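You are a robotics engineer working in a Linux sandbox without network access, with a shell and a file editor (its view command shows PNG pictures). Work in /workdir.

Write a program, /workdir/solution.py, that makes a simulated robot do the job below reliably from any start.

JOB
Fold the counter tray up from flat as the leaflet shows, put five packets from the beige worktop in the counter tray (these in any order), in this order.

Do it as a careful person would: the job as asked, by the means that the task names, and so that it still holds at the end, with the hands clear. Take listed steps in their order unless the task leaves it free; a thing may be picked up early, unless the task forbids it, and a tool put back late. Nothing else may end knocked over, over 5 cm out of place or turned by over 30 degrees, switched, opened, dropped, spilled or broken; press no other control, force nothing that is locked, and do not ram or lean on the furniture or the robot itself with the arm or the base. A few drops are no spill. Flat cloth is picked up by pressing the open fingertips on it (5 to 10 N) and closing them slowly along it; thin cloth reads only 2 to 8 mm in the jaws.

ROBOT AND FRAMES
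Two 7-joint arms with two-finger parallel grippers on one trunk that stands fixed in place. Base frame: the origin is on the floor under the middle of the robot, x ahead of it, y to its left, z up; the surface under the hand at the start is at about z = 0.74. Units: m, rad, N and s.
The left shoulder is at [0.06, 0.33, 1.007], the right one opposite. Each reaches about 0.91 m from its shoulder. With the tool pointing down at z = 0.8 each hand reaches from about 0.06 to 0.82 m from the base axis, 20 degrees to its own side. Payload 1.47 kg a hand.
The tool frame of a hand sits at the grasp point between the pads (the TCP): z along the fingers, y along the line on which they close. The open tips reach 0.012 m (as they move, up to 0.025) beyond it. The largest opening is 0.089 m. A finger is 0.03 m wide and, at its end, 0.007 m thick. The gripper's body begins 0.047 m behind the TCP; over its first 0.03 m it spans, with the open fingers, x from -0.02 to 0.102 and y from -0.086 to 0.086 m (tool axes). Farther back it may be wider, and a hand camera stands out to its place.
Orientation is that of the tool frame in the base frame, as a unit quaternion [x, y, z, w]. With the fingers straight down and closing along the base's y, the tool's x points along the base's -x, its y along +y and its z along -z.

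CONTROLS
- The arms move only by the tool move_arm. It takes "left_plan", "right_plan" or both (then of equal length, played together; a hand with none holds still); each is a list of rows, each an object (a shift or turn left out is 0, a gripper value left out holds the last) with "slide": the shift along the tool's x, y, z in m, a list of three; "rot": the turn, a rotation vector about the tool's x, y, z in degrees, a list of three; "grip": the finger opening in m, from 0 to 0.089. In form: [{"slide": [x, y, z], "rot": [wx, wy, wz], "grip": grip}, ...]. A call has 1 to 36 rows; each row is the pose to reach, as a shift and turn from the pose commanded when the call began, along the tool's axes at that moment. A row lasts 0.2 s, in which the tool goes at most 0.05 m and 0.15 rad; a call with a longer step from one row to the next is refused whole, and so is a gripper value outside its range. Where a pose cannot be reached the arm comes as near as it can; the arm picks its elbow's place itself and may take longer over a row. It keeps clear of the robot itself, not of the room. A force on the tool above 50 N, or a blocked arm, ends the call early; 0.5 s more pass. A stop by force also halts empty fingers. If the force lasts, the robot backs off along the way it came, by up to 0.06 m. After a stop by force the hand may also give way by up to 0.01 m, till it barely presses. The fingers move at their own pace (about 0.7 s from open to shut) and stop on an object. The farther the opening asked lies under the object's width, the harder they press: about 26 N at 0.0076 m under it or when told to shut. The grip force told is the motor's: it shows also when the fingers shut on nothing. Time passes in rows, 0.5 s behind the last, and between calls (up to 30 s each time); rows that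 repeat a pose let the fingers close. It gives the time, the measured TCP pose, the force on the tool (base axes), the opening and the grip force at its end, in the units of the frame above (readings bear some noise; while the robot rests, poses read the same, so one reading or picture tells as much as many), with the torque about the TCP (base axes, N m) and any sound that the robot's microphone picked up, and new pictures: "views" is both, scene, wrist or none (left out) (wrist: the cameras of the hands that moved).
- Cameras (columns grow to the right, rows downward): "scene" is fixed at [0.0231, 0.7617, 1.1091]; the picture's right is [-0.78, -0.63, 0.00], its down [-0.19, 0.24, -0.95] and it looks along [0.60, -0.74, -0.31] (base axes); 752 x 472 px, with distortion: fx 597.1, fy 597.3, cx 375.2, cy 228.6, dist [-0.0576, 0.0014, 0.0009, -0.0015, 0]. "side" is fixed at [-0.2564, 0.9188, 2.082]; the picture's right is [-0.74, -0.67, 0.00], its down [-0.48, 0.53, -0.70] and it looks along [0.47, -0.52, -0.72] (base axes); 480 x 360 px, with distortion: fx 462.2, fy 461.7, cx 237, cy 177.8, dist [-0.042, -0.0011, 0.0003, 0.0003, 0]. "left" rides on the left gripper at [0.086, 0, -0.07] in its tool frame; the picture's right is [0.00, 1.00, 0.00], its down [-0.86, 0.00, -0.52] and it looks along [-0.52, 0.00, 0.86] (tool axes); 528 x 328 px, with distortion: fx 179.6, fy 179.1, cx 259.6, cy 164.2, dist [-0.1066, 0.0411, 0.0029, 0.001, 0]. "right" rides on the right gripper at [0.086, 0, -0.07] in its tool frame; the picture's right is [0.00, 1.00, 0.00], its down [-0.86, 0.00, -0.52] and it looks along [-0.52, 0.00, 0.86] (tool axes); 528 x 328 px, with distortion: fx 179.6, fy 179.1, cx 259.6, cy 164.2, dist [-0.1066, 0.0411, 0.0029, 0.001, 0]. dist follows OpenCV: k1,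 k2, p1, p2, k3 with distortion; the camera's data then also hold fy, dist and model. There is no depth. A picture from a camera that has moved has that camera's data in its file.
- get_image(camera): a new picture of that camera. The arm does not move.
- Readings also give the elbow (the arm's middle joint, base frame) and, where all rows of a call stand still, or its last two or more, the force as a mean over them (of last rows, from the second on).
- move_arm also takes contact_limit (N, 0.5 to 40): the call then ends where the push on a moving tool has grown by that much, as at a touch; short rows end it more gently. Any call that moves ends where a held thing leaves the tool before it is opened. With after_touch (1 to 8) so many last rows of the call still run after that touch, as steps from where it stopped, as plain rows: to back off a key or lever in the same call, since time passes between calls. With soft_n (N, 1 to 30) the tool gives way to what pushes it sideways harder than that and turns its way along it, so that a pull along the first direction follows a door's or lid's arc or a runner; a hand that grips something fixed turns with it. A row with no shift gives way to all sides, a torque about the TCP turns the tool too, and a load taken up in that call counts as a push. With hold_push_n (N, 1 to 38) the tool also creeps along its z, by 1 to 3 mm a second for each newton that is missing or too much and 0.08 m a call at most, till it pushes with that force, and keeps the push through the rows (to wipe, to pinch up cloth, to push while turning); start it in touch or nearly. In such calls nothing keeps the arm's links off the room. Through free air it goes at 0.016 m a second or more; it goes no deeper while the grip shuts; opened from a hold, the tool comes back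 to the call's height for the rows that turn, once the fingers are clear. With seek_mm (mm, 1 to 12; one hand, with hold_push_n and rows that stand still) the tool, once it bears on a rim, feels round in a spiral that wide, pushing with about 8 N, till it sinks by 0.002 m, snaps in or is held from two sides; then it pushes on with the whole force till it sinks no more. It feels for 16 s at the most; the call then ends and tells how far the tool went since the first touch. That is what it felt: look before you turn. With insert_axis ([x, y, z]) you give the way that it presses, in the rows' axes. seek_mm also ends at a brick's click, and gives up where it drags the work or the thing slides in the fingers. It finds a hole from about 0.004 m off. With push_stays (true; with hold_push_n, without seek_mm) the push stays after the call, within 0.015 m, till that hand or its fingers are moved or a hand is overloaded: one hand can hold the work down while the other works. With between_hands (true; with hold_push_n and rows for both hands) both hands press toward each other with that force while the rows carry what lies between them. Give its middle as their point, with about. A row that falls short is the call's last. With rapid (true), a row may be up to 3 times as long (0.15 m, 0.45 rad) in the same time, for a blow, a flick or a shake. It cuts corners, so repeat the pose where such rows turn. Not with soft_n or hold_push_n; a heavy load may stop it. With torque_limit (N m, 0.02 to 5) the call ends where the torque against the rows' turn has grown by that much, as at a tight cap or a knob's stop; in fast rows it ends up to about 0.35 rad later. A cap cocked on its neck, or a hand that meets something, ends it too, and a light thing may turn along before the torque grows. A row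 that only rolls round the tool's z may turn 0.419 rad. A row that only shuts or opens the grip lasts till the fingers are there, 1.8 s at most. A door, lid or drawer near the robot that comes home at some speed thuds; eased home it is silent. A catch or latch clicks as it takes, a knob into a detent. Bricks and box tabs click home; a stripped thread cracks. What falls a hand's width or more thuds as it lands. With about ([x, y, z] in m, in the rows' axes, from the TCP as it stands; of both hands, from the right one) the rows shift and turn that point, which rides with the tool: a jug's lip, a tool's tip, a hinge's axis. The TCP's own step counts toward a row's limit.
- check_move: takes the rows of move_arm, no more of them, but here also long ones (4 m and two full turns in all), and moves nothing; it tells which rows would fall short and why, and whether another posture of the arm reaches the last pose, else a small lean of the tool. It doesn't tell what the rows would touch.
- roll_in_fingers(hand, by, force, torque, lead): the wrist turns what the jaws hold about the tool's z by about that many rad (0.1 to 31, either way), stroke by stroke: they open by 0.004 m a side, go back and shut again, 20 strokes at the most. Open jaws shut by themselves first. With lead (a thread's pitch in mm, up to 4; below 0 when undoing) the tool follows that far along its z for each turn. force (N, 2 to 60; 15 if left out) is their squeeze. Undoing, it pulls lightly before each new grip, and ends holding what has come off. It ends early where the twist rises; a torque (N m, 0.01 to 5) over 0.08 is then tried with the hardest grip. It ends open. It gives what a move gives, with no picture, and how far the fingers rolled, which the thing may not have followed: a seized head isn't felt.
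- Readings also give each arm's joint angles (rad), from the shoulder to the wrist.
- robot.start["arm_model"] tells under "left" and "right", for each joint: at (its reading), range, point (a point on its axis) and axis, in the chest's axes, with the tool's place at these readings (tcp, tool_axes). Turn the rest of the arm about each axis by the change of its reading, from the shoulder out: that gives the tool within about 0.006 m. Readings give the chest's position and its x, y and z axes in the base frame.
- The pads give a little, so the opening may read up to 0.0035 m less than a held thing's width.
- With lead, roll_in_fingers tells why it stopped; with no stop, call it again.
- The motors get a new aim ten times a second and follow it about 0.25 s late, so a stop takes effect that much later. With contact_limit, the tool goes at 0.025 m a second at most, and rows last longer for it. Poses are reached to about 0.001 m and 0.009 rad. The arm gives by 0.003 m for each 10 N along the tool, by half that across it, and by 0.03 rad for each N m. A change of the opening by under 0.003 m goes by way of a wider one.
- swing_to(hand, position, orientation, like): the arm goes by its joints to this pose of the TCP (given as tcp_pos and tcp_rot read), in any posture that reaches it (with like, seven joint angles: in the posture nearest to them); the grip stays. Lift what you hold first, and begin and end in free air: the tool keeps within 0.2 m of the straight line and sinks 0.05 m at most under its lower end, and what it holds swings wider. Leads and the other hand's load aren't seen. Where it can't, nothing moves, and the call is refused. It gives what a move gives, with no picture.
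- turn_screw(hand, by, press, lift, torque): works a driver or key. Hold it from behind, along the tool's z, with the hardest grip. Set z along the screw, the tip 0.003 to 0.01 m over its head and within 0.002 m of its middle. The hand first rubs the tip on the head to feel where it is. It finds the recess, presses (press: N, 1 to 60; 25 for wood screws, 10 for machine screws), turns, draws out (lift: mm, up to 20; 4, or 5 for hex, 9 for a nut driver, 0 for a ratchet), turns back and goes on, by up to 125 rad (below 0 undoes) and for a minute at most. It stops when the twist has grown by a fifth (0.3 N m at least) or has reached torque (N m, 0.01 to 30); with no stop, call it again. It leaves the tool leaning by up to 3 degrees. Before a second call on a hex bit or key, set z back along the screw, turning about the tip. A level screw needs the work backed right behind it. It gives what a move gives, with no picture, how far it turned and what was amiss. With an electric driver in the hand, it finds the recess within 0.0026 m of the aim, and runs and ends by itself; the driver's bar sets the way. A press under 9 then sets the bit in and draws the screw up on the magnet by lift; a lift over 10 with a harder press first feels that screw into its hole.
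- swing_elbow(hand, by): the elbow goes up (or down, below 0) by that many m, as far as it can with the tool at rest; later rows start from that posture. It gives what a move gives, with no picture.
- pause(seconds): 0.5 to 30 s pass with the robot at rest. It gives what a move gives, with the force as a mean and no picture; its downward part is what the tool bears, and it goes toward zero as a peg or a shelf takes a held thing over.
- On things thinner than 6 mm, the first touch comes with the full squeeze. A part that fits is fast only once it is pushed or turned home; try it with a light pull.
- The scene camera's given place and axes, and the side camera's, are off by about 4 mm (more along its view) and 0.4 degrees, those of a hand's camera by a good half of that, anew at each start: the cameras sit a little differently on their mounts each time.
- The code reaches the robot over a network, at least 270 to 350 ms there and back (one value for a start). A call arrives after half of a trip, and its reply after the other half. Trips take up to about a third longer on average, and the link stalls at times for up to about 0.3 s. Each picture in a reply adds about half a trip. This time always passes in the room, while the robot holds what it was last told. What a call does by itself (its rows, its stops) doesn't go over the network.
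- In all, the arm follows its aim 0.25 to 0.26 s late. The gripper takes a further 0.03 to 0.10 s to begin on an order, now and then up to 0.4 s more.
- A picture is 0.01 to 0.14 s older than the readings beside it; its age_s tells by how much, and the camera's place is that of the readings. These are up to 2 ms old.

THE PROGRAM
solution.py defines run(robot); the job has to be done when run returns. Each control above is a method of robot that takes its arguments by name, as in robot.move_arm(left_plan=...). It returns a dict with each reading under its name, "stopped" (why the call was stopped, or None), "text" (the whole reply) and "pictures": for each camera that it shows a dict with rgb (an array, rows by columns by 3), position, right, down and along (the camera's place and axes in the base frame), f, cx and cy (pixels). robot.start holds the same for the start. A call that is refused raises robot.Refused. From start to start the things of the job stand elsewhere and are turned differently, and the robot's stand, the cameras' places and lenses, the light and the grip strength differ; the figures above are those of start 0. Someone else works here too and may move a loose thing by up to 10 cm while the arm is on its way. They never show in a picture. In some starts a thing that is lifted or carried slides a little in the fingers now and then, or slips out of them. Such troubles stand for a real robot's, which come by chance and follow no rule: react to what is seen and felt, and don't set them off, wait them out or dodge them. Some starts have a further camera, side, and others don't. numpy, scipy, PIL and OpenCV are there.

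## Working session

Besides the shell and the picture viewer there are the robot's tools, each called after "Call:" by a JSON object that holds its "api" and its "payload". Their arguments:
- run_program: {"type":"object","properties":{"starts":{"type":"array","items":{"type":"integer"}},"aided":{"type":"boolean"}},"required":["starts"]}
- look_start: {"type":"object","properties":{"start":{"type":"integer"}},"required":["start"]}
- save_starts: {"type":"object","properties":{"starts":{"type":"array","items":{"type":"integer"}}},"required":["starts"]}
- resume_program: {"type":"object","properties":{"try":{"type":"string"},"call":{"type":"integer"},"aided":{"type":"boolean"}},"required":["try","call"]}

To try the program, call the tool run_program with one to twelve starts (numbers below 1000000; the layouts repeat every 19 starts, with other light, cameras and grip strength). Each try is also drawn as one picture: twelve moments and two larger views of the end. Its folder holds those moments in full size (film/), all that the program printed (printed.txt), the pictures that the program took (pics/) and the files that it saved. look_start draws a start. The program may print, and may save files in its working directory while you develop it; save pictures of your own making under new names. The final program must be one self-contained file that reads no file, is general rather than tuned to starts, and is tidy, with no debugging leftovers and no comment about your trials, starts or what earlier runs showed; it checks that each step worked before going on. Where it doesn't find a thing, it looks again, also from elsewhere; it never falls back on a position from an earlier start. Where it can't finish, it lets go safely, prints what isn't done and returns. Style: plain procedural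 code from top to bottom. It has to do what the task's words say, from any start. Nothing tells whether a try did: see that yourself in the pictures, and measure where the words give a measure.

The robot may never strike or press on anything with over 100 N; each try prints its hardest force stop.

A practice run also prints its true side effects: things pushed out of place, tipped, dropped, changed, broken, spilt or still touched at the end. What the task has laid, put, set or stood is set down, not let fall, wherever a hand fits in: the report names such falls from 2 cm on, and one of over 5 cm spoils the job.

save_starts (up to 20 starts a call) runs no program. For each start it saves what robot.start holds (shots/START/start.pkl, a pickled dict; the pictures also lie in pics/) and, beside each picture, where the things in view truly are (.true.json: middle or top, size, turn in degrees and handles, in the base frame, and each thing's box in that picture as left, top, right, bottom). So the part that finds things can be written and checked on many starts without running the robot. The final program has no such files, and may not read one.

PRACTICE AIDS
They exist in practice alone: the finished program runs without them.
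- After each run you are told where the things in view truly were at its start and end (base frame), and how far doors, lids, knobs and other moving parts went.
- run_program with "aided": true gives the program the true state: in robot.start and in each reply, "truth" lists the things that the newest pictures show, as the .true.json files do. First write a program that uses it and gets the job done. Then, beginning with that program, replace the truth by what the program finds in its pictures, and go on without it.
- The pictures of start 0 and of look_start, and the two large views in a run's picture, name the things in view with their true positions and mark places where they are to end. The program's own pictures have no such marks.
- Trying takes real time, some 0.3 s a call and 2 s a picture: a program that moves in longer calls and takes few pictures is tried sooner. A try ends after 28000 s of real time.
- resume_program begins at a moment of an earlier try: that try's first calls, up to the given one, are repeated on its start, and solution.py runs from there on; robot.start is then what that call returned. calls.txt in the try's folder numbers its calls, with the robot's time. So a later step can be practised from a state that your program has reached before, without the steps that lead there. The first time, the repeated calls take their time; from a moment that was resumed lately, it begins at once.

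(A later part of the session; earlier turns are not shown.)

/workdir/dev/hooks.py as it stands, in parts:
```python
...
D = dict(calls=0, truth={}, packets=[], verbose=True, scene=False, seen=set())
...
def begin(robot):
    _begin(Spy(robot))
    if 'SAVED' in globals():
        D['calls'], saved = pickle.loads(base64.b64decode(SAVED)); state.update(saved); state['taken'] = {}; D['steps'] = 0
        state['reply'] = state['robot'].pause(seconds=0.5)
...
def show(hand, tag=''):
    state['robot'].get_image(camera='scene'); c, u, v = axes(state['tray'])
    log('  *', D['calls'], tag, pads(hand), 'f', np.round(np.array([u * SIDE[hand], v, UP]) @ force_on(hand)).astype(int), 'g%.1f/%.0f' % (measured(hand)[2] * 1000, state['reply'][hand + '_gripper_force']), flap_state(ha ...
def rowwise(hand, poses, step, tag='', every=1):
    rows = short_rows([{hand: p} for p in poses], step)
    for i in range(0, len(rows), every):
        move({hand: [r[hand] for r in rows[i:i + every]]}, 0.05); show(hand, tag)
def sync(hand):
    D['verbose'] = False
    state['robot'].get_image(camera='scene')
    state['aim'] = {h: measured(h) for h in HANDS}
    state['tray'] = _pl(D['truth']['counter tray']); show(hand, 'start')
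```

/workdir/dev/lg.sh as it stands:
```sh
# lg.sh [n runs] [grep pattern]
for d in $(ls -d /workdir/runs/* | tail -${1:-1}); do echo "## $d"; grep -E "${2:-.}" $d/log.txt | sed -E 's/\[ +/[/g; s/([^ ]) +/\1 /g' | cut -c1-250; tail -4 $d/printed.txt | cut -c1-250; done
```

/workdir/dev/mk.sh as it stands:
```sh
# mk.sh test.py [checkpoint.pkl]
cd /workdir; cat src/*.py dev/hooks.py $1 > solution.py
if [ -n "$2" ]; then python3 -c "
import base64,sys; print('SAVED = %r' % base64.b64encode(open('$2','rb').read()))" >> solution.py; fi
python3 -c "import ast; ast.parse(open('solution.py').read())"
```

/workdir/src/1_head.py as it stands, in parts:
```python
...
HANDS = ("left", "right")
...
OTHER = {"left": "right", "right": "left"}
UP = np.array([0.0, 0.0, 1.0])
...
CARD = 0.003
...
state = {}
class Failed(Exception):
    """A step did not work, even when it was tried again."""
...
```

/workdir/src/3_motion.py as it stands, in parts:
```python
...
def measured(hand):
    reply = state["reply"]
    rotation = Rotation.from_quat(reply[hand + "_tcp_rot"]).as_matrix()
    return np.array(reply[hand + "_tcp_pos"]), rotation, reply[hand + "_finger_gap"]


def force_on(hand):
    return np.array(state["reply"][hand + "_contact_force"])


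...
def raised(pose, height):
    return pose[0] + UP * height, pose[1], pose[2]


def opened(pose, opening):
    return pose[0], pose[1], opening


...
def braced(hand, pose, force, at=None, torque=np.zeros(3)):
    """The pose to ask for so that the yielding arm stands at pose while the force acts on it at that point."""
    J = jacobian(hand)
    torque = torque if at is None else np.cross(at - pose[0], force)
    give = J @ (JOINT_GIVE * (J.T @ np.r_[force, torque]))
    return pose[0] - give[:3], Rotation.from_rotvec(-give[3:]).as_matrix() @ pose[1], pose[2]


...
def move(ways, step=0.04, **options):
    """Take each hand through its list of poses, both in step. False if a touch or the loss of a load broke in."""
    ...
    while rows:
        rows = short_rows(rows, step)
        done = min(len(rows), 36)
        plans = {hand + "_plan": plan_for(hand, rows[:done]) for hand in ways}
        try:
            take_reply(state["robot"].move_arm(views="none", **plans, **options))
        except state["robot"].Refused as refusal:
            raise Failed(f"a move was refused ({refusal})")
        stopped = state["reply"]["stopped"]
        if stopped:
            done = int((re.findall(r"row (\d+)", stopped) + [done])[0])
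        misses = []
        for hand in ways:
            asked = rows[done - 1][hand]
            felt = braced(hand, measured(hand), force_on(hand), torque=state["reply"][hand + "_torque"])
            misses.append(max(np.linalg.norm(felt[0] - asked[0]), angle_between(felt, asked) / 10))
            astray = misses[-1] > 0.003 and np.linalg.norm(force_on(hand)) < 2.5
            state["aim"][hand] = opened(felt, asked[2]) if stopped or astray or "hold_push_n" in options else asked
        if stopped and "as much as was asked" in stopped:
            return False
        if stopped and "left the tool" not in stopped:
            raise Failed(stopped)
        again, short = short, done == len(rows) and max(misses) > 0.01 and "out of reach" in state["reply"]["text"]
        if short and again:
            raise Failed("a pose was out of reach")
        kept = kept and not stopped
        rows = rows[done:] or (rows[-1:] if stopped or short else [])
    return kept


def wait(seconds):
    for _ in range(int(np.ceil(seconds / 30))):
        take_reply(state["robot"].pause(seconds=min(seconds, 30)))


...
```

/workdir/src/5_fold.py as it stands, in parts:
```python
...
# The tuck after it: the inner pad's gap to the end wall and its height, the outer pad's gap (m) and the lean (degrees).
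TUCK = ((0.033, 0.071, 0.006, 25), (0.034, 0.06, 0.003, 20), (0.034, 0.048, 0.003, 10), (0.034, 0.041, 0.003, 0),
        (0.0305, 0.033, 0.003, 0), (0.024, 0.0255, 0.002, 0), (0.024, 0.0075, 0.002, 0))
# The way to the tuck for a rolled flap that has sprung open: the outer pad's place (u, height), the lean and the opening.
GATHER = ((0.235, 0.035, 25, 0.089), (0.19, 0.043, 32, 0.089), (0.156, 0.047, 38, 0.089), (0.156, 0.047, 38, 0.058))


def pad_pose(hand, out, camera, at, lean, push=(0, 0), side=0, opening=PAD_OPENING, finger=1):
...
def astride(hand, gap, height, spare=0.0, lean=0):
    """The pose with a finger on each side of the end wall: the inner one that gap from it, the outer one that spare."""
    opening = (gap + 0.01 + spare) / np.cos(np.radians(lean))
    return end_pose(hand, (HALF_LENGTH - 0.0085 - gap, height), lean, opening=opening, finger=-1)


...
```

```bash
cd /workdir && cat > dev/t.py <<'EOF'
def run(robot):
    begin(robot)
    hand = 'left'; sync(hand)
    H = 0.011
    low = astride(hand, 0, H)
    move({hand: [astride(hand, *TUCK[-1])] + [astride(hand, 0.018, 0.0075)]}, 0.004); show(hand, 'g18')
    for gap, h in ((0.012, 0.009), (0.006, H), (0.003, H), (0, H)):
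        move({hand: [astride(hand, gap, h)] * 2}, 0.004); show(hand, 'gap')
    move({hand: [opened(low, 0)] * 2}, 0.004)
    show(hand, 'pinched')
    for d in (0.002, 0.004, 0.006, 0.008, 0.010, 0.012, 0.014):
        move({hand: [opened(raised(low, -d), 0.0)] * 3}, 0.002); show(hand, 'down %.0f' % (d * 1000))
        if force_on(hand)[2] > 32: break
EOF
sh dev/mk.sh dev/t.py runs/110_start59/cp_193.pkl
```

```text
(no output)
```

Call:
{"api": "resume_program", "payload": {"try": "110_start59", "call": 227, "aided": true}}

```text
start 59: the program ran to its end; ended at 498 s after 29 calls; force stops 0; side effects: counter tray right side is still touched; counter tray right inner is still touched; picture: runs/112_start59/film.png
truly, at the start (base frame, m): counter tray middle [0.56, -0.008, 0.741], turned 95.0 degrees; packet middle [0.716, 0.296, 0.76], turned -57.0 degrees; counter tray inside top [0.556, -0.009, 0.743], turned 95.0 degrees; packet middle [0.473, -0.378, 0.76], turned -61.0 degrees; packet middle [0.702, -0.295, 0.76], turned -93.0 degrees; packet middle [0.569, 0.354, 0.76], turned -82.0 degrees; packet middle [0.458, 0.342, 0.76], turned -96.0 degrees; counter tray right inner wall middle [0.541, 0.23, 0.741], turned to 0.0 degrees (shut 90.0, open 0.0); counter tray right wall top middle [0.543, 0.201, 0.741], turned to 0.0 degrees (shut 90.0, open 0.0); counter tray left back ear middle [0.474, -0.2, 0.741], turned to 0.0 degrees (shut 90.0, open 0.0); counter tray right outer wall middle [0.546, 0.171, 0.741], turned to 0.0 degrees (shut 90.0, open 0.0); counter tray right front ear middle [0.647, 0.184, 0.741], turned to 0.0 degrees (shut 90.0, open 0.0); counter tray right back ear middle [0.444, 0.167, 0.741], turned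 to 0.0 degrees (shut 90.0, open 0.0); counter tray left outer wall middle [0.575, -0.188, 0.741], turned to 0.0 degrees (shut 90.0, open 0.0); counter tray left wall top middle [0.578, -0.217, 0.741], turned to 0.0 degrees (shut 90.0, open 0.0); counter tray left inner wall middle [0.58, -0.247, 0.741], turned to 0.0 degrees (shut 90.0, open 0.0)
truly, at the end (base frame, m): counter tray middle [0.512, 0.009, 0.741], turned 102.0 degrees; packet middle [0.431, 0.387, 0.76], turned -95.0 degrees; counter tray inside top [0.508, 0.008, 0.743], turned 102.0 degrees; packet middle [0.473, -0.378, 0.76], turned -61.0 degrees; packet middle [0.702, -0.295, 0.76], turned -93.0 degrees; packet middle [0.569, 0.354, 0.76], turned -82.0 degrees; packet middle [0.716, 0.296, 0.76], turned -57.0 degrees; counter tray right inner wall middle [0.482, 0.153, 0.772], turned to 118.8 degrees (shut 90.0, open 0.0); counter tray right outer wall middle [0.48, 0.159, 0.768], turned to 90.4 degrees (shut 90.0, open 0.0); counter tray right wall top middle [0.481, 0.156, 0.796], turned to 60.8 degrees (shut 90.0, open 0.0); counter tray right front ear middle [0.525, 0.165, 0.77], turned to 90.0 degrees (shut 90.0, open 0.0); counter tray left back ear middle [0.499, -0.147, 0.77], turned to 89.2 degrees (shut 90.0, open 0.0); counter tray left front ear middle [0.587, -0.128, 0.77], turned to 89.8 degrees (shut 90.0, open 0.0); counter tray left outer wall middle [0.549, -0.167, 0.742], turned to 0.8 degrees (shut 90.0, open 0.0); counter tray back wall middle [0.434, -0.007, 0.768], turned to 84.0 degrees (shut 90.0, open 0.0); counter tray front wall middle [0.589, 0.026, 0.768], turned to 84.0 degrees (shut 90.0, open 0.0)
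truly, parts that move: counter tray right inner wall turns from 90 (shut) to 0 (open) degrees: 0 at the start, 0 to 120.7 on the way, 118.8 at the end; counter tray right wall top turns from 90 (shut) to 0 (open) degrees: 0 at the start, 0 to 60.8 on the way, 60.8 at the end; counter tray left back ear turns from 90 (shut) to 0 (open) degrees: 0 at the start, 0 to 89.5 on the way, 89.2 at the end; counter tray right outer wall turns from 90 (shut) to 0 (open) degrees: 0 at the start, 0 to 90.5 on the way, 90.4 at the end; counter tray right front ear turns from 90 (shut) to 0 (open) degrees: 0 at the start, 0 to 90 on the way, 90 at the end; counter tray right back ear turns from 90 (shut) to 0 (open) degrees: 0 at the start, 0 to 0 on the way, 0 at the end; counter tray left outer wall turns from 90 (shut) to 0 (open) degrees: 0 at the start, 0 to 1 on the way, 0.8 at the end; counter tray left wall top turns from 90 (shut) to 0 (open) degrees: 0 at the start, 0 to 0.1 on the way, 0.1 at the end
```

```bash
cd /workdir; sh dev/lg.sh 1 . | cut -c1-200; python3 dev/locks.py runs/108_* runs/110_* 2>&1 | head -50; cat dev/locks.py
```

```text
## /workdir/runs/112_start59
  * 196 start in(119,8) out(156,8) lean 0 f [1 -1 1] g36.8/1 F 88 60 87 edge(121,18) E 89 nan tilt 0 z -0.5 tray [0. 0. 0.]
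  * 198 g18 in(127,7) out(155,7) lean 0 f [-1 0 0] g27.9/2 F 89 56 101 edge(129,13) E 89 nan tilt 0 z 0.5 tray [0. 1. 0.]
  * 200 gap in(133,8) out(155,8) lean -0 f [-1 0 0] g22.2/4 F 89 56 108 edge(134,11) E 90 nan tilt 1 z 1.5 tray [0. 1. 0.]
  * 202 gap in(140,10) out(155,10) lean -0 f [0 0 -1] g15.5/3 F 90 57 115 edge(140,9) E 90 nan tilt 1 z 2.5 tray [0. 2. 0.]
  * 204 gap in(141,10) out(154,10) lean -0 f [0 0 0] g13.2/2 F 90 57 118 edge(142,9) E 90 nan tilt 1 z 2.5 tray [0. 1. 0.]
  * 206 gap in(144,11) out(155,11) lean -0 f [0 1 0] g10.7/3 F 90 58 120 edge(145,9) E 90 nan tilt 1 z 3.5 tray [0. 1. 0.]
  * 208 pinched in(146,10) out(155,11) lean -1 f [0 -1 -1] g9.3/28 F 90 59 121 edge(146,9) E 90 nan tilt 0 z 3.5 tray [0. 2. 0.]
  * 210 down 2 in(146,9) out(155,9) lean -1 f [0 -1 -1] g9.3/28 F 90 59 120 edge(146,9) E 90 nan tilt 0 z 2.5 tray [0. 2. 0.]
  * 212 down 4 in(146,7) out(155,7) lean -1 f [0 0 0] g9.3/28 F 90 59 120 edge(146,9) E 90 nan tilt 0 z 0.5 tray [0. 2. 0.]
  * 214 down 6 in(146,5) out(155,5) lean -0 f [0 0 -1] g9.3/28 F 90 60 120 edge(146,9) E 90 nan tilt 0 z 0.5 tray [0. 2. 0.]
  * 216 down 8 in(145,5) out(155,5) lean -0 f [2 -1 7] g9.3/28 F 90 60 120 edge(147,9) E 90 nan tilt 0 z -0.5 tray [0. 2. 0.]
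  * 218 down 10 in(145,5) out(154,5) lean -0 f [3 -2 9] g9.3/28 F 90 60 119 edge(146,9) E 90 nan tilt 0 z -0.5 tray [-1. 2. 0.]
  * 220 down 12 in(146,5) out(155,5) lean -0 f [4 -1 12] g9.3/28 F 90 60 119 edge(147,9) E 90 nan tilt 0 z -0.5 tray [-1. 3. 0.]
  * 222 down 14 in(146,5) out(155,5) lean -0 f [4 -4 17] g9.3/28 F 90 61 119 edge(147,8) E 90 nan tilt 0 z -0.5 tray [-1. 3. 0.]
import re,sys,glob
for f in sorted(sum((glob.glob('/workdir/runs/%s_*/log.txt'%n) for n in sys.argv[1:]),[])):
    L=open(f).read().replace('np.float64','').split('\n'); out=[]; cur=None; hand=None
    for l in L:
        if re.search(r'(roll_end|gather_end):\d+ ',l):
            if cur is None or any(x.startswith('L') for x in cur): cur=[]; out.append(cur)
            m=re.search(r'([lr]) e\[[^]]*\] f\[([^\]]*)\] g([\d.]+)/(\d+)',l)
            cur[:]=[m.group(1)+l.split()[0], 'T%s/%s'%m.group(3,4)]
        elif cur is not None and re.search(r'(lock_end|press_end|draw_end):\d+ ',l):
            m=re.search(r'%s e\[[^]]*\] f\[([^\]]*)\] g([\d.]+)/(\d+)'%cur[0][0],l)
            if m: cur.append('%s%s:%.0f/%s,z%s'%('L' if 'press_end' not in l else 'P',re.search(r'_end:(\d+)',l).group(1),float(m.group(2)),m.group(3),m.group(1).split()[2]))
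        elif cur is not None and 'heard' in l: cur.append('CLICK%d'%l.count('click'))
        elif cur is not None and 'FAILED' in l and 'fold_end' in l: cur.append('FAIL')
    print(f.split('/')[-2])
    for c in out: print('   ',' '.join(x for x in c if not re.match(r'P(5|9):|L(12|14):(29|30|31)/',x)))
```

```bash
cd /workdir && python3 dev/locks.py 108 110 | cut -c1-260; sed -n '/^TUCK/,/^$/p;/^def lock_end/,/^def press_end/p' src_bak5/5_fold.py; ls runs/110_start47/cp_*; cat > dev/t.py <<'EOF'
def run(robot):
    begin(robot)
    hand = 'left'; sync(hand)
    move({OTHER[hand]: [raised(opened(measured(OTHER[hand]), 0), height) for height in (0.005, 0.08)]}); show(hand, 'holder off')
    low = astride(hand, 0, 0.0055)
    rowwise(hand, [astride(hand, *TUCK[-1])] + [astride(hand, gap, 0.0055) for gap in (0.018, 0.012, 0.006, 0)] + [opened(low, 0)] * 2, 0.004, 'close')
EOF
sh dev/mk.sh dev/t.py $(ls runs/110_start47/cp_*.pkl | awk -F'cp_' '{n=$2+0; if (n<245) print n, $0}' | sort -n | tail -1 | cut -d' ' -f2)
```

```text
108_start28
    l228 T58.0/1 L6:36/0,z1 L9:9/23,z3 L16:18/0,z0 CLICK2 L18:30/0,z0 L21:30/0,z0 P7:0/23,z10 P8:0/23,z26
    r278 T58.1/1 L6:36/1,z0 L9:9/28,z0 L16:16/2,z0 L18:30/2,z-1 L9:9/27,z0 L16:18/0,z0 CLICK2 L18:30/0,z0 L21:30/0,z-1 P7:0/23,z15 P8:0/23,z25
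108_start47
    l332 T58.5/2 L6:37/1,z3 L9:9/23,z2 L16:17/0,z0 CLICK2 L18:30/0,z0 L21:30/0,z-1 P7:0/22,z8 P8:0/22,z26
    r382 T57.6/0 L6:36/0,z1 L9:3/25,z0 FAIL
    r446 T57.3/0 L6:36/0,z0 L9:3/26,z0 FAIL FAIL FAIL FAIL FAIL
108_start51
    l225 T57.8/1 L6:36/1,z2 L9:9/16,z0 L16:18/0,z-1 CLICK2 L18:29/0,z-1 L21:29/0,z-1 P7:0/19,z13 P8:0/19,z26
    r273 T58.3/1 L6:36/1,z2 L9:9/18,z1 L16:18/0,z0 CLICK2 L18:30/0,z0 L21:30/0,z0 P7:0/21,z14 P8:0/20,z27
108_start56
    l258 T58.6/1 L6:36/1,z1 L9:9/19,z0 L16:18/0,z0 L18:29/0,z0 CLICK2 L9:9/28,z-1 L16:18/0,z0 L18:30/0,z0 L21:30/0,z-1 P7:0/22,z14 P8:0/22,z25
    r315 T58.4/0 L6:36/1,z1 L9:9/23,z2 L16:18/0,z0 CLICK2 L18:30/0,z0 L21:30/0,z-1 P7:0/22,z13 P8:0/22,z28
108_start61
    l264 T58.4/2 L6:35/0,z2 L9:9/24,z4 L16:18/0,z0 CLICK2 L18:30/0,z0 L21:30/0,z-1 P7:0/22,z11 P8:0/23,z27
    r312 T58.0/1 L6:36/1,z2 L9:9/20,z0 L16:18/0,z0 CLICK2 L18:30/0,z0 L21:30/0,z1 P7:0/22,z12 P8:0/22,z26
108_start64
    l233 T57.7/1 L6:37/2,z0 L9:9/21,z0 L16:19/1,z-1 L18:30/0,z0 L9:9/19,z0 L16:18/0,z-1 CLICK2 L18:30/0,z0 L21:30/0,z-1 P7:0/22,z14 P8:0/22,z26
    r288 T58.3/0 L6:36/1,z2 L9:9/28,z1 L16:18/0,z0 CLICK2 L18:30/0,z0 L21:30/0,z-1 P7:0/22,z15 P8:0/22,z27
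110_start47
    l244 T58.1/1 L6:37/1,z2 L9:41/24,z3 FAIL
    l284 T58.3/0 L6:36/1,z0 L9:9/28,z0 L16:17/2,z-1 L18:30/0,z0 L9:10/28,z0 L16:18/0,z0 L18:30/0,z0 L9:9/26,z0 L16:17/0,z0 L18:30/0,z-1 L21:30/0,z0 P7:0/22,z7 CLICK2 P8:0/22,z25
    r346 T57.6/1 L6:35/1,z3 L9:9/27,z0 L16:18/0,z0 CLICK2 L18:30/0,z0 L21:30/0,z0 P7:0/23,z14 P8:0/22,z25
110_start57
    l267 T58.4/1 L6:37/2,z1 L9:9/25,z0 L16:18/0,z0 CLICK2 L18:30/0,z0 L21:30/0,z0 P7:0/22,z17 P8:0/22,z25
    r319 T58.1/0 L6:36/1,z1 L9:9/21,z2 L16:18/0,z0 CLICK2 L18:30/0,z0 L21:30/0,z0 P7:0/22,z14 P8:0/22,z26
110_start58
    l274 T58.2/0 L6:36/1,z3 L9:18/16,z0 L16:18/0,z0 CLICK2 L18:30/0,z0 L21:30/0,z0 P7:0/16,z14 P8:0/16,z26
    r323 T57.7/1 L6:36/1,z3 L9:22/16,z4 CLICK2 L16:18/0,z1 L18:30/0,z0 L21:30/0,z-1 P7:0/14,z12 P8:0/14,z26
110_start59
    l225 T58.3/1 L6:36/1,z2 L9:9/27,z0 L16:19/2,z0 L18:30/1,z0 L9:9/28,z-1 L16:18/2,z-1 L18:31/1,z0 L9:9/28,z0 L16:19/1,z0 L18:31/1,z0 L21:34/10,z0 P7:9/20,z-1 P8:9/20,z26 FAIL
    l281 T58.4/1 L6:36/1,z1 L9:9/27,z0 L16:18/1,z0 L18:30/1,z1 L9:9/25,z0 L16:18/2,z-1 L18:31/1,z-1 L9:9/20,z0 L16:18/2,z-1 L18:31/1,z0 L21:30/2,z0 P7:9/28,z-2 P8:9/28,z25 FAIL
    l371 T58.1/1 L6:36/1,z1 L9:9/28,z0 L16:18/2,z0 L18:31/1,z0 L9:10/26,z0 L16:18/2,z0 L18:30/1,z1 L9:10/26,z0 L16:18/1,z0 L18:31/1,z-1 L21:29/2,z-1 P7:9/28,z1 P8:9/28,z25 FAIL
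    l448 T58.5/0 L6:36/1,z0 L9:9/27,z0 L16:18/2,z-1 L18:31/1,z1 L9:9/27,z0 L16:18/1,z0 L18:30/1,z0 L9:9/26,z0 L16:18/1,z-1 L18:31/1,z0 L21:30/1,z-1 P7:9/28,z-1 P8:9/28,z26 FAIL
    l522 T58.0/1 L6:36/1,z0 L9:9/18,z1 L16:18/2,z0 L18:31/1,z0 L9:9/28,z0 L16:18/2,z0 L18:31/1,z1 L9:9/27,z0 L16:18/2,z0 L18:31/0,z0 L21:30/1,z-1 P7:9/28,z0 P8:9/28,z26 FAIL
    l597 T58.0/1 L6:35/0,z0 L9:9/26,z0 L16:16/2,z0 L18:30/1,z0 L9:9/27,z1 L16:18/2,z0 L18:31/1,z0 L9:9/27,z1 L16:18/2,z0 L18:31/1,z1 L21:28/2,z0 P7:9/20,z0 P8:9/21,z23 FAIL
110_start60
    l227 T58.0/1 L6:37/1,z1 L9:9/22,z0 L16:18/0,z0 CLICK2 L18:30/0,z0 L21:30/0,z0 P7:0/23,z17 P8:0/23,z25
    r274 T58.4/1 L6:37/2,z1 L9:9/27,z3 CLICK2 L16:18/0,z0 L18:30/0,z0 L21:30/0,z0 P7:0/23,z13 P8:0/23,z27
110_start62
110_start63
    l267 T58.2/1 L6:36/1,z0 L9:9/13,z0 L16:18/0,z0 L18:30/0,z0 L9:9/21,z0 L16:17/0,z0 CLICK2 L18:30/0,z0 L21:30/0,z0 P7:0/22,z14 P8:0/22,z26
    r323 T58.1/1 L6:36/1,z3 L9:9/24,z4 L16:18/0,z0 CLICK2 L18:30/0,z1 L21:30/0,z0 P7:0/23,z12 P8:0/23,z27
110_start65
    l228 T58.7/1 L6:36/1,z3 L9:9/21,z6 L16:19/0,z1 CLICK2 L18:30/0,z0 L21:30/0,z-1 P7:0/22,z9 P8:0/22,z26
    r276 T58.0/1 L6:37/2,z1 L9:9/23,z0 L16:18/1,z-1 L18:31/0,z0 L9:9/23,z0 L16:17/0,z0 CLICK2 L18:30/0,z0 L21:30/0,z0 P7:0/22,z11 P8:0/22,z28
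110_start66
    l229 T58.6/1 L6:37/1,z3 L9:9/19,z5 L16:18/0,z1 CLICK2 L18:30/0,z0 L21:30/0,z0 P7:0/22,z10 P8:0/23,z26
    r281 T57.9/1 L6:36/1,z1 L9:9/27,z0 L16:18/0,z0 CLICK2 L18:30/0,z1 L21:30/0,z-1 P7:0/22,z17 P8:0/23,z26
110_start67
    l197 T58.5/1 L6:36/1,z2 L9:9/20,z5 L16:18/0,z-1 CLICK2 L18:29/0,z1 L21:29/0,z-1 P7:0/21,z9 P8:0/20,z26
    r246 T58.3/1 L6:37/1,z2 L9:9/25,z0 L16:18/0,z0 CLICK2 L18:29/0,z1 L21:29/0,z0 P7:0/21,z14 P8:0/21,z25
TUCK = ((0.033, 0.071, 0.006, 25), (0.034, 0.06, 0.003, 20), (0.034, 0.048, 0.003, 10), (0.034, 0.04, 0.004, 0),
        (0.032, 0.026, 0.003, 0), (0.03, 0.008, 0, 0))

def lock_end(hand):
    """Pinch the end wall shut, draw its inner half down till the tabs stand in their slots, and press them home."""
    move({hand: [astride(hand, *stage) for stage in TUCK[3:]]}, 0.004)
    move({OTHER[hand]: [raised(opened(measured(OTHER[hand]), 0), height) for height in (0.005, 0.08)]})
    low, high = astride(hand, 0, 0.006), astride(hand, 0, 0.015)
    move({hand: [astride(hand, gap, 0.006) for gap in np.linspace(0.024, 0, 5)] + [opened(low, 0)] * 2}, 0.004)
    for _ in range(5):
        if measured(hand)[2] > 4 * CARD:
            wait(2)
    move({hand: [opened(low, 0.018)] * 2 + [opened(high, 0.018)] + [opened(high, 0.004)] * 2}, 0.005)
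    drawn = opened(raised(high, -0.008), 0.004)
    move({hand: [braced(hand, drawn, UP * 15)] * 4}, 0.002)
    move({hand: [drawn, opened(drawn, 0.03), opened(drawn, 0.03), raised(opened(drawn, 0.03), 0.08)]})
    c, u, v = axes(state["tray"])
    top = tips_at(c + u * SIDE[hand] * (HALF_LENGTH - 0.006) + UP * 0.056, pointing_down(v))
    move({hand: [raised(top, 0.03)] * 4 + [raised(top, 0.008)]})
    with contextlib.suppress(Failed):
        move({hand: [top, braced(hand, top, UP * 20)]}, 0.003)
        move({hand: [state["aim"][hand]] * 12}, hold_push_n=26)
    move({hand: [top, raised(top, 0.03)]}, 0.01)


def gather_end(hand):
    """Take a rolled flap that has sprung open between the wide open fingers."""
    travel({hand: astride(hand, 0.034, 0.085, 0.044)})
    lower({hand: astride(hand, 0.034, 0.036, 0.044)})
    move({hand: [astride(hand, 0.05, 0.036, 0.008), astride(hand, 0.05, 0.036, 0.002)]}, 0.004)


def fold_end(hand):
    """One hand holds the floor down. The other rolls its end over and locks it: each of the two tabs has to click."""
    end, clicks = SIDE[hand], state["clicks"]
    if sum(flap_angles(hand)) < 8:
        if not pry(hand, at_ends, 0, END_PRY):
            raise Failed("an end flap stayed flat")
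        state["folds"]["inner", end] = 12.0
        locate_tray()
    if state["locked"][hand] < 2:
        hold_tray(OTHER[hand])
        try:
            if is_rolled(hand):
                gather_end(hand)
            else:
                roll_end(hand)
            state["folds"].update({(crease, end): 90.0 for crease in FLAP} | {("ear", side, end): 90.0 for side in (1, -1)})
            lock_end(hand)
        except Failed:
            move({hand: [opened(measured(hand), 0.089)] * 2})
            raise
        finally:
            state["locked"][hand] += state["clicks"] - clicks
    locate_tray([(crease, end) for crease in FLAP])
    if state["locked"][hand] < 2:
        raise Failed("the tabs did not click")
runs/110_start47/cp_13.pkl
runs/110_start47/cp_143.pkl
runs/110_start47/cp_167.pkl
runs/110_start47/cp_189.pkl
runs/110_start47/cp_212.pkl
runs/110_start47/cp_310.pkl
runs/110_start47/cp_35.pkl
runs/110_start47/cp_362.pkl
runs/110_start47/cp_438.pkl
```

Call:
{"api": "resume_program", "payload": {"try": "110_start47", "call": 245, "aided": true}}

```text
start 47: the program ran to its end; ended at 510 s after 19 calls; force stops 0; side effects: counter tray right side is still touched; counter tray right inner is still touched; picture: runs/113_start47/film.png
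truly, at the start (base frame, m): counter tray middle [0.517, 0.157, 0.741], turned 77.0 degrees; packet middle [0.472, -0.281, 0.76], turned -61.0 degrees; counter tray inside top [0.513, 0.158, 0.743], turned 77.0 degrees; packet middle [0.525, 0.501, 0.76], turned -109.0 degrees; packet middle [0.646, -0.246, 0.76], turned -52.0 degrees; packet middle [0.398, 0.465, 0.76], turned -90.0 degrees; packet middle [0.679, 0.47, 0.76], turned -63.0 degrees; counter tray right back ear middle [0.458, 0.359, 0.741], turned to 0.0 degrees (shut 90.0, open 0.0); counter tray right inner wall middle [0.569, 0.39, 0.741], turned to 0.0 degrees (shut 90.0, open 0.0); counter tray left inner wall middle [0.464, -0.077, 0.741], turned to 0.0 degrees (shut 90.0, open 0.0); counter tray left wall top middle [0.471, -0.048, 0.741], turned to 0.0 degrees (shut 90.0, open 0.0); counter tray right wall top middle [0.563, 0.362, 0.741], turned to 0.0 degrees (shut 90.0, open 0.0); counter tray left outer wall middle [0.477, -0.019, 0.741], turned to 0.0 degrees (shut 90.0, open 0.0); counter tray right outer wall middle [0.556, 0.332, 0.741], turned to 0.0 degrees (shut 90.0, open 0.0); counter tray left back ear middle [0.377, -0.001, 0.741], turned to 0.0 degrees (shut 90.0, open 0.0); counter tray left front ear middle [0.576, -0.045, 0.741], turned to 0.0 degrees (shut 90.0, open 0.0)
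truly, at the end (base frame, m): counter tray middle [0.44, 0.128, 0.741], turned 71.0 degrees; packet middle [0.472, -0.281, 0.76], turned -61.0 degrees; counter tray inside top [0.436, 0.129, 0.743], turned 71.0 degrees; packet middle [0.525, 0.501, 0.76], turned -109.0 degrees; packet middle [0.646, -0.246, 0.76], turned -52.0 degrees; packet middle [0.398, 0.465, 0.76], turned -90.0 degrees; packet middle [0.679, 0.47, 0.76], turned -63.0 degrees; counter tray right inner wall middle [0.488, 0.266, 0.771], turned to 109.4 degrees (shut 90.0, open 0.0); counter tray right outer wall middle [0.49, 0.272, 0.768], turned to 90.0 degrees (shut 90.0, open 0.0); counter tray right wall top middle [0.489, 0.269, 0.796], turned to 70.7 degrees (shut 90.0, open 0.0); counter tray right front ear middle [0.53, 0.255, 0.769], turned to 89.7 degrees (shut 90.0, open 0.0); counter tray right back ear middle [0.447, 0.284, 0.769], turned to 89.7 degrees (shut 90.0, open 0.0); counter tray left front ear middle [0.432, -0.028, 0.769], turned to 90.1 degrees (shut 90.0, open 0.0); counter tray left back ear middle [0.348, -0.002, 0.769], turned to 85.8 degrees (shut 90.0, open 0.0); counter tray left outer wall middle [0.38, -0.042, 0.742], turned to 0.2 degrees (shut 90.0, open 0.0); counter tray front wall middle [0.513, 0.102, 0.768], turned to 86.3 degrees (shut 90.0, open 0.0)
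truly, parts that move: counter tray right back ear turns from 90 (shut) to 0 (open) degrees: 0 at the start, -19 to 148 on the way, 89.7 at the end; counter tray right inner wall turns from 90 (shut) to 0 (open) degrees: 0 at the start, 0 to 109.4 on the way, 109.4 at the end; counter tray left inner wall turns from 90 (shut) to 0 (open) degrees: 0 at the start, 0 to 0 on the way, 0 at the end; counter tray left wall top turns from 90 (shut) to 0 (open) degrees: 0 at the start, 0 to 0 on the way, 0 at the end; counter tray right wall top turns from 90 (shut) to 0 (open) degrees: 0 at the start, 0 to 98.1 on the way, 70.7 at the end; counter tray left outer wall turns from 90 (shut) to 0 (open) degrees: 0 at the start, 0 to 0.4 on the way, 0.2 at the end; counter tray right outer wall turns from 90 (shut) to 0 (open) degrees: 0 at the start, -0.1 to 92.7 on the way, 90 at the end; counter tray left back ear turns from 90 (shut) to 0 (open) degrees: 0 at the start, -19 to 150.1 on the way, 85.8 at the end
```

```bash
cd /workdir; sh dev/lg.sh 1 . | cut -c1-200
```

```text
## /workdir/runs/113_start47
  * 215 start in(122,8) out(159,8) lean 0 f [-1 0 2] g37.0/1 F 90 98 55 edge(124,10) E 90 90 tilt 0 z -0.5 tray [0. 0. 0.]
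  * 217 holder off in(118,7) out(155,7) lean 0 f [0 0 1] g37.2/2 F 89 97 50 edge(120,13) E 90 90 tilt 0 z -0.5 tray [-2. -4. 0.]
  * 219 close in(119,7) out(155,7) lean 0 f [-1 0 0] g35.9/4 F 88 96 53 edge(121,12) E 90 90 tilt 0 z 0.5 tray [0. -2. 0.]
  * 221 close in(128,5) out(155,5) lean 0 f [0 0 0] g27.4/7 F 89 97 62 edge(129,8) E 90 90 tilt 0 z 0.5 tray [1. 0. 0.]
  * 223 close in(129,5) out(154,5) lean 0 f [-1 0 1] g25.3/13 F 89 91 71 edge(131,8) E 90 90 tilt 0 z 0.5 tray [0. -2. 0.]
  * 225 close in(137,5) out(156,5) lean 0 f [0 0 0] g18.9/11 F 89 77 92 edge(137,8) E 90 90 tilt 0 z 0.5 tray [1. -1. 0.]
  * 227 close in(144,6) out(155,6) lean -0 f [0 1 3] g10.9/6 F 90 70 109 edge(145,8) E 90 90 tilt 0 z -0.5 tray [0. -1. 0.]
  * 229 close in(146,6) out(155,6) lean -0 f [0 0 4] g9.1/21 F 90 71 109 edge(146,7) E 90 90 tilt 0 z 0.5 tray [1. -1. 0.]
  * 231 close in(145,6) out(154,6) lean -0 f [0 -1 4] g9.1/21 F 90 71 109 edge(146,7) E 90 90 tilt 0 z -0.5 tray [0. -1. 0.]
```

```bash
cd /workdir && python3 - <<'EOF'
p='src/5_fold.py'; s=open(p).read()
a=s.index('TUCK = ('); b=s.index('# The way to the tuck for a rolled')
s=s[:a]+'''TUCK = ((0.033, 0.071, 0.006, 25), (0.034, 0.06, 0.003, 20), (0.034, 0.048, 0.003, 10), (0.034, 0.041, 0.003, 0),
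        (0.0305, 0.033, 0.003, 0), (0.024, 0.0255, 0.002, 0))
# Two ways on from there to pinch the end wall shut: along the flap's arc, and at its foot.
HIGH_PINCH = (0.018, 0.0215), (0.012, 0.0185), (0.006, 0.0165), (0, 0.015)
LOW_PINCH = (0.024, 0.0215, 0.002), (0.024, 0.0075, 0.002), (0.018, 0.0055), (0.012, 0.0055), (0.006, 0.0055), (0, 0.0055)
'''+s[b:]
a=s.index('def lock_end'); b=s.index('def press_end')
s=s[:a]+'''def pinch_end(hand, stages, patience):
    """Shut the fingers on the end wall along these stages. False if its tabs jam on the floor."""
    poses = [astride(hand, *stage) for stage in stages]
    move({hand: poses + [opened(poses[-1], 0)] * 2}, 0.004)
    for _ in range(patience):
        if measured(hand)[2] > 4 * CARD:
            wait(2)
    if measured(hand)[2] < 2 * CARD:
        raise Failed("the end flap was not between the fingers")
    return measured(hand)[2] < 4 * CARD


def lock_end(hand):
    """Tuck the flap in, pinch the end wall shut and draw its inner half down till the tabs click into the slots."""
    clicks, high = state["clicks"], astride(hand, *HIGH_PINCH[-1])
    move({hand: [astride(hand, *stage) for stage in TUCK]}, 0.004)
    move({OTHER[hand]: [raised(opened(measured(OTHER[hand]), 0), height) for height in (0.005, 0.08)]})
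    jammed = not pinch_end(hand, HIGH_PINCH, 1)
    if jammed and not pinch_end(hand, LOW_PINCH, 5):
        raise Failed("the end wall did not close between the fingers")
    for attempt in range(3):
        if jammed or attempt:
            move({hand: [opened(measured(hand), 0.018)] * 2 + [opened(high, 0.018)]}, 0.005)
        move({hand: [opened(high, 0.004)] * 2 + [braced(hand, opened(raised(high, -0.008), 0.004), UP * 15)] * 4}, 0.002)
        move({hand: [opened(raised(high, -0.005), 0.004)]})
        if state["clicks"] > clicks:
            break
    move({hand: [opened(state["aim"][hand], 0.03)] * 2 + [raised(opened(state["aim"][hand], 0.03), 0.08)]})


'''+s[b:]
open(p,'w').write(s)

p='src/3_motion.py'; s=open(p).read()
s=s.replace('''            astray = misses[-1] > 0.003 and np.linalg.norm(force_on(hand)) < 2.5
''','''            load = max(np.linalg.norm(force_on(hand)) - 2.5, 0)
            astray = misses[-1] > 0.003 + 0.0004 * load and (hindered or not load)
''')
s=s.replace('''        stopped = state["reply"]["stopped"]
''','''        stopped, hindered = state["reply"]["stopped"], "out of reach" in state["reply"]["text"]
''')
s=s.replace('''max(misses) > 0.01 and "out of reach" in state["reply"]["text"]''','''max(misses) > 0.01 and hindered''')
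open(p,'w').write(s)
EOF
cat > dev/t.py <<'EOF'
_pinch_end = pinch_end
def pinch_end(hand, stages, patience):
    show(hand, 'before'); r = _pinch_end(hand, stages, patience); show(hand, 'pinch %s' % r); return r
def run(robot):
    begin(robot)
    hand = [h for h in HANDS if measured(h)[2] > 0.03][0]; sync(hand); D['verbose'] = True
    lock_end(hand); show(hand, 'locked')
EOF
sh dev/mk.sh dev/t.py runs/110_start59/cp_193.pkl
```

```text
(no output)
```

Call:
{"api": "resume_program", "payload": {"try": "110_start59", "call": 225, "aided": true}}

```text
start 59: the program ran to its end; ended at 496 s after 18 calls; force stops 0; side effects: counter tray right side is still touched; counter tray right inner is still touched; picture: runs/114_start59/film.png
truly, at the start (base frame, m): counter tray middle [0.56, -0.008, 0.741], turned 95.0 degrees; packet middle [0.716, 0.296, 0.76], turned -57.0 degrees; counter tray inside top [0.556, -0.009, 0.743], turned 95.0 degrees; packet middle [0.473, -0.378, 0.76], turned -61.0 degrees; packet middle [0.702, -0.295, 0.76], turned -93.0 degrees; packet middle [0.569, 0.354, 0.76], turned -82.0 degrees; packet middle [0.458, 0.342, 0.76], turned -96.0 degrees; counter tray right inner wall middle [0.541, 0.23, 0.741], turned to 0.0 degrees (shut 90.0, open 0.0); counter tray right wall top middle [0.543, 0.201, 0.741], turned to 0.0 degrees (shut 90.0, open 0.0); counter tray left back ear middle [0.474, -0.2, 0.741], turned to 0.0 degrees (shut 90.0, open 0.0); counter tray right outer wall middle [0.546, 0.171, 0.741], turned to 0.0 degrees (shut 90.0, open 0.0); counter tray right front ear middle [0.647, 0.184, 0.741], turned to 0.0 degrees (shut 90.0, open 0.0); counter tray right back ear middle [0.444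, 0.167, 0.741], turned to 0.0 degrees (shut 90.0, open 0.0); counter tray left outer wall middle [0.575, -0.188, 0.741], turned to 0.0 degrees (shut 90.0, open 0.0); counter tray left wall top middle [0.578, -0.217, 0.741], turned to 0.0 degrees (shut 90.0, open 0.0); counter tray left inner wall middle [0.58, -0.247, 0.741], turned to 0.0 degrees (shut 90.0, open 0.0)
truly, at the end (base frame, m): counter tray middle [0.507, 0.023, 0.788], turned 102.0 degrees; packet middle [0.431, 0.387, 0.76], turned -95.0 degrees; counter tray inside top [0.503, 0.022, 0.789], turned 102.0 degrees; packet middle [0.473, -0.378, 0.76], turned -61.0 degrees; packet middle [0.702, -0.295, 0.76], turned -93.0 degrees; packet middle [0.569, 0.354, 0.76], turned -82.0 degrees; packet middle [0.716, 0.296, 0.76], turned -57.0 degrees; counter tray right inner wall middle [0.481, 0.148, 0.849], turned to 104.5 degrees (shut 90.0, open 0.0); counter tray right outer wall middle [0.477, 0.166, 0.844], turned to 87.6 degrees (shut 90.0, open 0.0); counter tray right wall top middle [0.478, 0.16, 0.872], turned to 46.0 degrees (shut 90.0, open 0.0); counter tray right front ear middle [0.522, 0.171, 0.845], turned to 89.3 degrees (shut 90.0, open 0.0); counter tray right back ear middle [0.434, 0.153, 0.845], turned to 89.3 degrees (shut 90.0, open 0.0); counter tray left back ear middle [0.495, -0.136, 0.787], turned to 88.8 degrees (shut 90.0, open 0.0); counter tray left front ear middle [0.582, -0.117, 0.787], turned to 89.4 degrees (shut 90.0, open 0.0); counter tray left outer wall middle [0.543, -0.15, 0.754], turned to 2.0 degrees (shut 90.0, open 0.0); counter tray left wall top middle [0.549, -0.179, 0.749], turned to 0.7 degrees (shut 90.0, open 0.0)
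truly, parts that move: counter tray right inner wall turns from 90 (shut) to 0 (open) degrees: 0 at the start, 0 to 119.9 on the way, 104.5 at the end; counter tray right wall top turns from 90 (shut) to 0 (open) degrees: 0 at the start, 0 to 61.1 on the way, 46 at the end; counter tray left back ear turns from 90 (shut) to 0 (open) degrees: 0 at the start, -18.6 to 152.5 on the way, 88.8 at the end; counter tray right outer wall turns from 90 (shut) to 0 (open) degrees: 0 at the start, -0.1 to 92.3 on the way, 87.6 at the end; counter tray right front ear turns from 90 (shut) to 0 (open) degrees: 0 at the start, -27.8 to 155.6 on the way, 89.3 at the end; counter tray right back ear turns from 90 (shut) to 0 (open) degrees: 0 at the start, -18.6 to 148.2 on the way, 89.3 at the end; counter tray left outer wall turns from 90 (shut) to 0 (open) degrees: 0 at the start, 0 to 2 on the way, 2 at the end; counter tray left wall top turns from 90 (shut) to 0 (open) degrees: 0 at the start, 0 to 0.7 on the way, 0.7 at the end
```

```bash
cd /workdir; sh dev/lg.sh 1 . | cut -c1-200
```

```text
## /workdir/runs/114_start59
  * 196 start in(116,74) out(172,59) lean 15 f [1 0 3] g58.4/1 F 91 27 42 edge(103,78) E 91 91 tilt 0 z -0.5 tray [0. 0. 0.]
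   197 lock_end:3 l e[-0.4 0.9 1. ] f[-2 1 4] g36.3/0 | r e f[0 0 11] g0.0/22 
   198 lock_end:4 r e[-0.1 -2.6 -8.5] f[0 0 0] g0.0/22 
  * 199 before in(121,25) out(157,26) lean -1 f [-1 0 2] g36.3/1 F 88 60 81 edge(117,20) E 90 90 tilt 0 z -0.5 tray [1. 0. 0.]
   200 pinch_end:3 l e[0.1 0.4 -1.2] f[0 0 1] g9.3/28 
  * 201 pinch True in(145,14) out(154,14) lean -0 f [0 0 1] g9.3/28 F 90 60 120 edge(146,9) E 90 90 tilt 0 z 0.5 tray [0. 0. 0.]
   202 lock_end:11 l e[-3.1 2. 10.3] f[-1 -1 20] g9.3/15 
   203 lock_end:12 l e[-0.5 0.6 3.5] f[2 0 11] g9.3/15 
   204 lock_end:10 l e[-0.1 0.8 -0.8] f[0 -1 -1] g18.0/2 
   205 lock_end:11 l e[-1.8 2.1 7.7] f[3 -2 19] g9.4/14 
   206 lock_end:12 l e[0.9 0.4 1. ] f[2 -1 5] g9.4/15 
   207 lock_end:10 l e[0.6 -0.4 -1.7] f[0 0 0] g18.4/1 
   208 lock_end:11 l e[-1.2 1.6 6.1] f[2 -2 12] g9.3/17 
   209 lock_end:12 l e[0. 0.7 -0.7] f[-1 -1 2] g9.3/18 
   210 lock_end:15 l e[-0.6 -0.6 0.3] f[0 0 -1] g29.9/1 
  * 211 locked in(120,90) out(150,91) lean -1 f [0 0 -1] g29.9/1 F 88 46 104 edge(124,18) E 89 89 tilt 11 z 46.5 tray [4. -14. 0.]
```

```bash
cd /workdir && cat > dev/t.py <<'EOF'
def run(robot):
    begin(robot)
    hand = [h for h in HANDS if measured(h)[2] > 0.03][0]; sync(hand)
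    high = astride(hand, *HIGH_PINCH[-1])
    move({hand: [astride(hand, *stage) for stage in TUCK]}, 0.004)
    move({OTHER[hand]: [raised(opened(measured(OTHER[hand]), 0), height) for height in (0.005, 0.08)]})
    pinch_end(hand, HIGH_PINCH, 1); show(hand, 'pinched')
    G = 0.004
    move({hand: [opened(high, G)] * 2})
    for d in (0.008, 0.011, 0.014, 0.017, 0.020, 0.023, 0.026):
        move({hand: [opened(raised(high, -d), G)] * 3}, 0.002); show(hand, 'down %.0f' % (d * 1000))
        if force_on(hand)[2] > 37 or state['clicks'] > 1: break
EOF
sh dev/mk.sh dev/t.py runs/110_start59/cp_193.pkl
```

```text
(no output)
```

Call:
{"api": "resume_program", "payload": {"try": "110_start59", "call": 225, "aided": true}}

```text
start 59: the program ran to its end; ended at 492 s after 22 calls; force stops 0; side effects: counter tray is still touched; counter tray right side is still touched; counter tray right inner is still touched; picture: runs/115_start59/film.png
truly, at the start (base frame, m): counter tray middle [0.56, -0.008, 0.741], turned 95.0 degrees; packet middle [0.716, 0.296, 0.76], turned -57.0 degrees; counter tray inside top [0.556, -0.009, 0.743], turned 95.0 degrees; packet middle [0.473, -0.378, 0.76], turned -61.0 degrees; packet middle [0.702, -0.295, 0.76], turned -93.0 degrees; packet middle [0.569, 0.354, 0.76], turned -82.0 degrees; packet middle [0.458, 0.342, 0.76], turned -96.0 degrees; counter tray right inner wall middle [0.541, 0.23, 0.741], turned to 0.0 degrees (shut 90.0, open 0.0); counter tray right wall top middle [0.543, 0.201, 0.741], turned to 0.0 degrees (shut 90.0, open 0.0); counter tray left back ear middle [0.474, -0.2, 0.741], turned to 0.0 degrees (shut 90.0, open 0.0); counter tray right outer wall middle [0.546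, 0.171, 0.741], turned to 0.0 degrees (shut 90.0, open 0.0); counter tray right front ear middle [0.647, 0.184, 0.741], turned to 0.0 degrees (shut 90.0, open 0.0); counter tray right back ear middle [0.444, 0.167, 0.741], turned to 0.0 degrees (shut 90.0, open 0.0); counter tray left outer wall middle [0.575, -0.188, 0.741], turned to 0.0 degrees (shut 90.0, open 0.0); counter tray left wall top middle [0.578, -0.217, 0.741], turned to 0.0 degrees (shut 90.0, open 0.0); counter tray left inner wall middle [0.58, -0.247, 0.741], turned to 0.0 degrees (shut 90.0, open 0.0)
truly, at the end (base frame, m): counter tray middle [0.511, 0.008, 0.741], turned 102.0 degrees; packet middle [0.431, 0.387, 0.76], turned -95.0 degrees; counter tray inside top [0.507, 0.007, 0.743], turned 102.0 degrees; packet middle [0.473, -0.378, 0.76], turned -61.0 degrees; packet middle [0.702, -0.295, 0.76], turned -93.0 degrees; packet middle [0.569, 0.354, 0.76], turned -82.0 degrees; packet middle [0.716, 0.296, 0.76], turned -57.0 degrees; counter tray right outer wall middle [0.479, 0.158, 0.768], turned to 90.3 degrees (shut 90.0, open 0.0); counter tray right inner wall middle [0.481, 0.151, 0.77], turned to 104.5 degrees (shut 90.0, open 0.0); counter tray right wall top middle [0.48, 0.154, 0.795], turned to 75.8 degrees (shut 90.0, open 0.0); counter tray right front ear middle [0.524, 0.164, 0.77], turned to 89.9 degrees (shut 90.0, open 0.0); counter tray right back ear middle [0.436, 0.146, 0.77], turned to 89.9 degrees (shut 90.0, open 0.0); counter tray left back ear middle [0.498, -0.148, 0.77], turned to 89.3 degrees (shut 90.0, open 0.0); counter tray left front ear middle [0.585, -0.13, 0.77], turned to 89.8 degrees (shut 90.0, open 0.0); counter tray left outer wall middle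 [0.548, -0.168, 0.742], turned to 0.0 degrees (shut 90.0, open 0.0); counter tray back wall middle [0.433, -0.008, 0.768], turned to 84.5 degrees (shut 90.0, open 0.0)
truly, parts that move: counter tray right inner wall turns from 90 (shut) to 0 (open) degrees: 0 at the start, 0 to 111.3 on the way, 104.5 at the end; counter tray right wall top turns from 90 (shut) to 0 (open) degrees: 0 at the start, 0 to 75.8 on the way, 75.8 at the end; counter tray left back ear turns from 90 (shut) to 0 (open) degrees: 0 at the start, 0 to 89.6 on the way, 89.3 at the end; counter tray right outer wall turns from 90 (shut) to 0 (open) degrees: 0 at the start, 0 to 90.6 on the way, 90.3 at the end; counter tray right front ear turns from 90 (shut) to 0 (open) degrees: 0 at the start, 0 to 92 on the way, 89.9 at the end; counter tray right back ear turns from 90 (shut) to 0 (open) degrees: 0 at the start, 0 to 92 on the way, 89.9 at the end; counter tray left outer wall turns from 90 (shut) to 0 (open) degrees: 0 at the start, 0 to 0 on the way, 0 at the end; counter tray left wall top turns from 90 (shut) to 0 (open) degrees: 0 at the start, 0 to 0 on the way, -0 at the end
```

```bash
cd /workdir; sh dev/lg.sh 1 . | cut -c1-200
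```

```text
## /workdir/runs/115_start59
  * 196 start in(116,74) out(172,59) lean 15 f [1 0 3] g58.4/1 F 91 27 42 edge(103,78) E 91 91 tilt 0 z -0.5 tray [0. 0. 0.]
  * 200 pinched in(145,15) out(154,15) lean -0 f [1 0 4] g9.2/21 F 90 69 111 edge(146,8) E 90 90 tilt 0 z -0.5 tray [1. 0. 0.]
  * 203 down 8 in(146,15) out(155,15) lean -0 f [5 -2 20] g9.2/17 F 90 69 111 edge(146,8) E 90 90 tilt 0 z -0.5 tray [1. 1. 0.]
  * 205 down 11 in(146,14) out(155,14) lean -1 f [7 -4 25] g9.2/17 F 90 69 111 edge(146,8) E 90 90 tilt 0 z -0.5 tray [1. 1. 0.]
  * 207 down 14 in(146,12) out(155,12) lean -1 f [8 -4 26] g9.2/17 F 90 70 110 edge(146,7) E 90 90 tilt 0 z -0.5 tray [0. 1. 0.]
  * 209 down 17 in(146,9) out(155,9) lean -0 f [7 -3 26] g9.2/18 F 90 71 109 edge(146,7) E 90 90 tilt 0 z -0.5 tray [0. 1. 0.]
  * 211 down 20 in(146,6) out(155,6) lean -0 f [6 -3 26] g9.2/17 F 90 72 108 edge(146,7) E 90 90 tilt 0 z -0.5 tray [0. 1. 0.]
  * 213 down 23 in(146,3) out(155,3) lean -0 f [6 -3 26] g9.2/17 F 90 74 106 edge(146,7) E 90 90 tilt 0 z -0.5 tray [0. 1. 0.]
  * 215 down 26 in(145,3) out(155,3) lean -0 f [9 -5 34] g9.2/17 F 90 76 105 edge(146,7) E 90 90 tilt 0 z -0.5 tray [0. 1. 0.]
```

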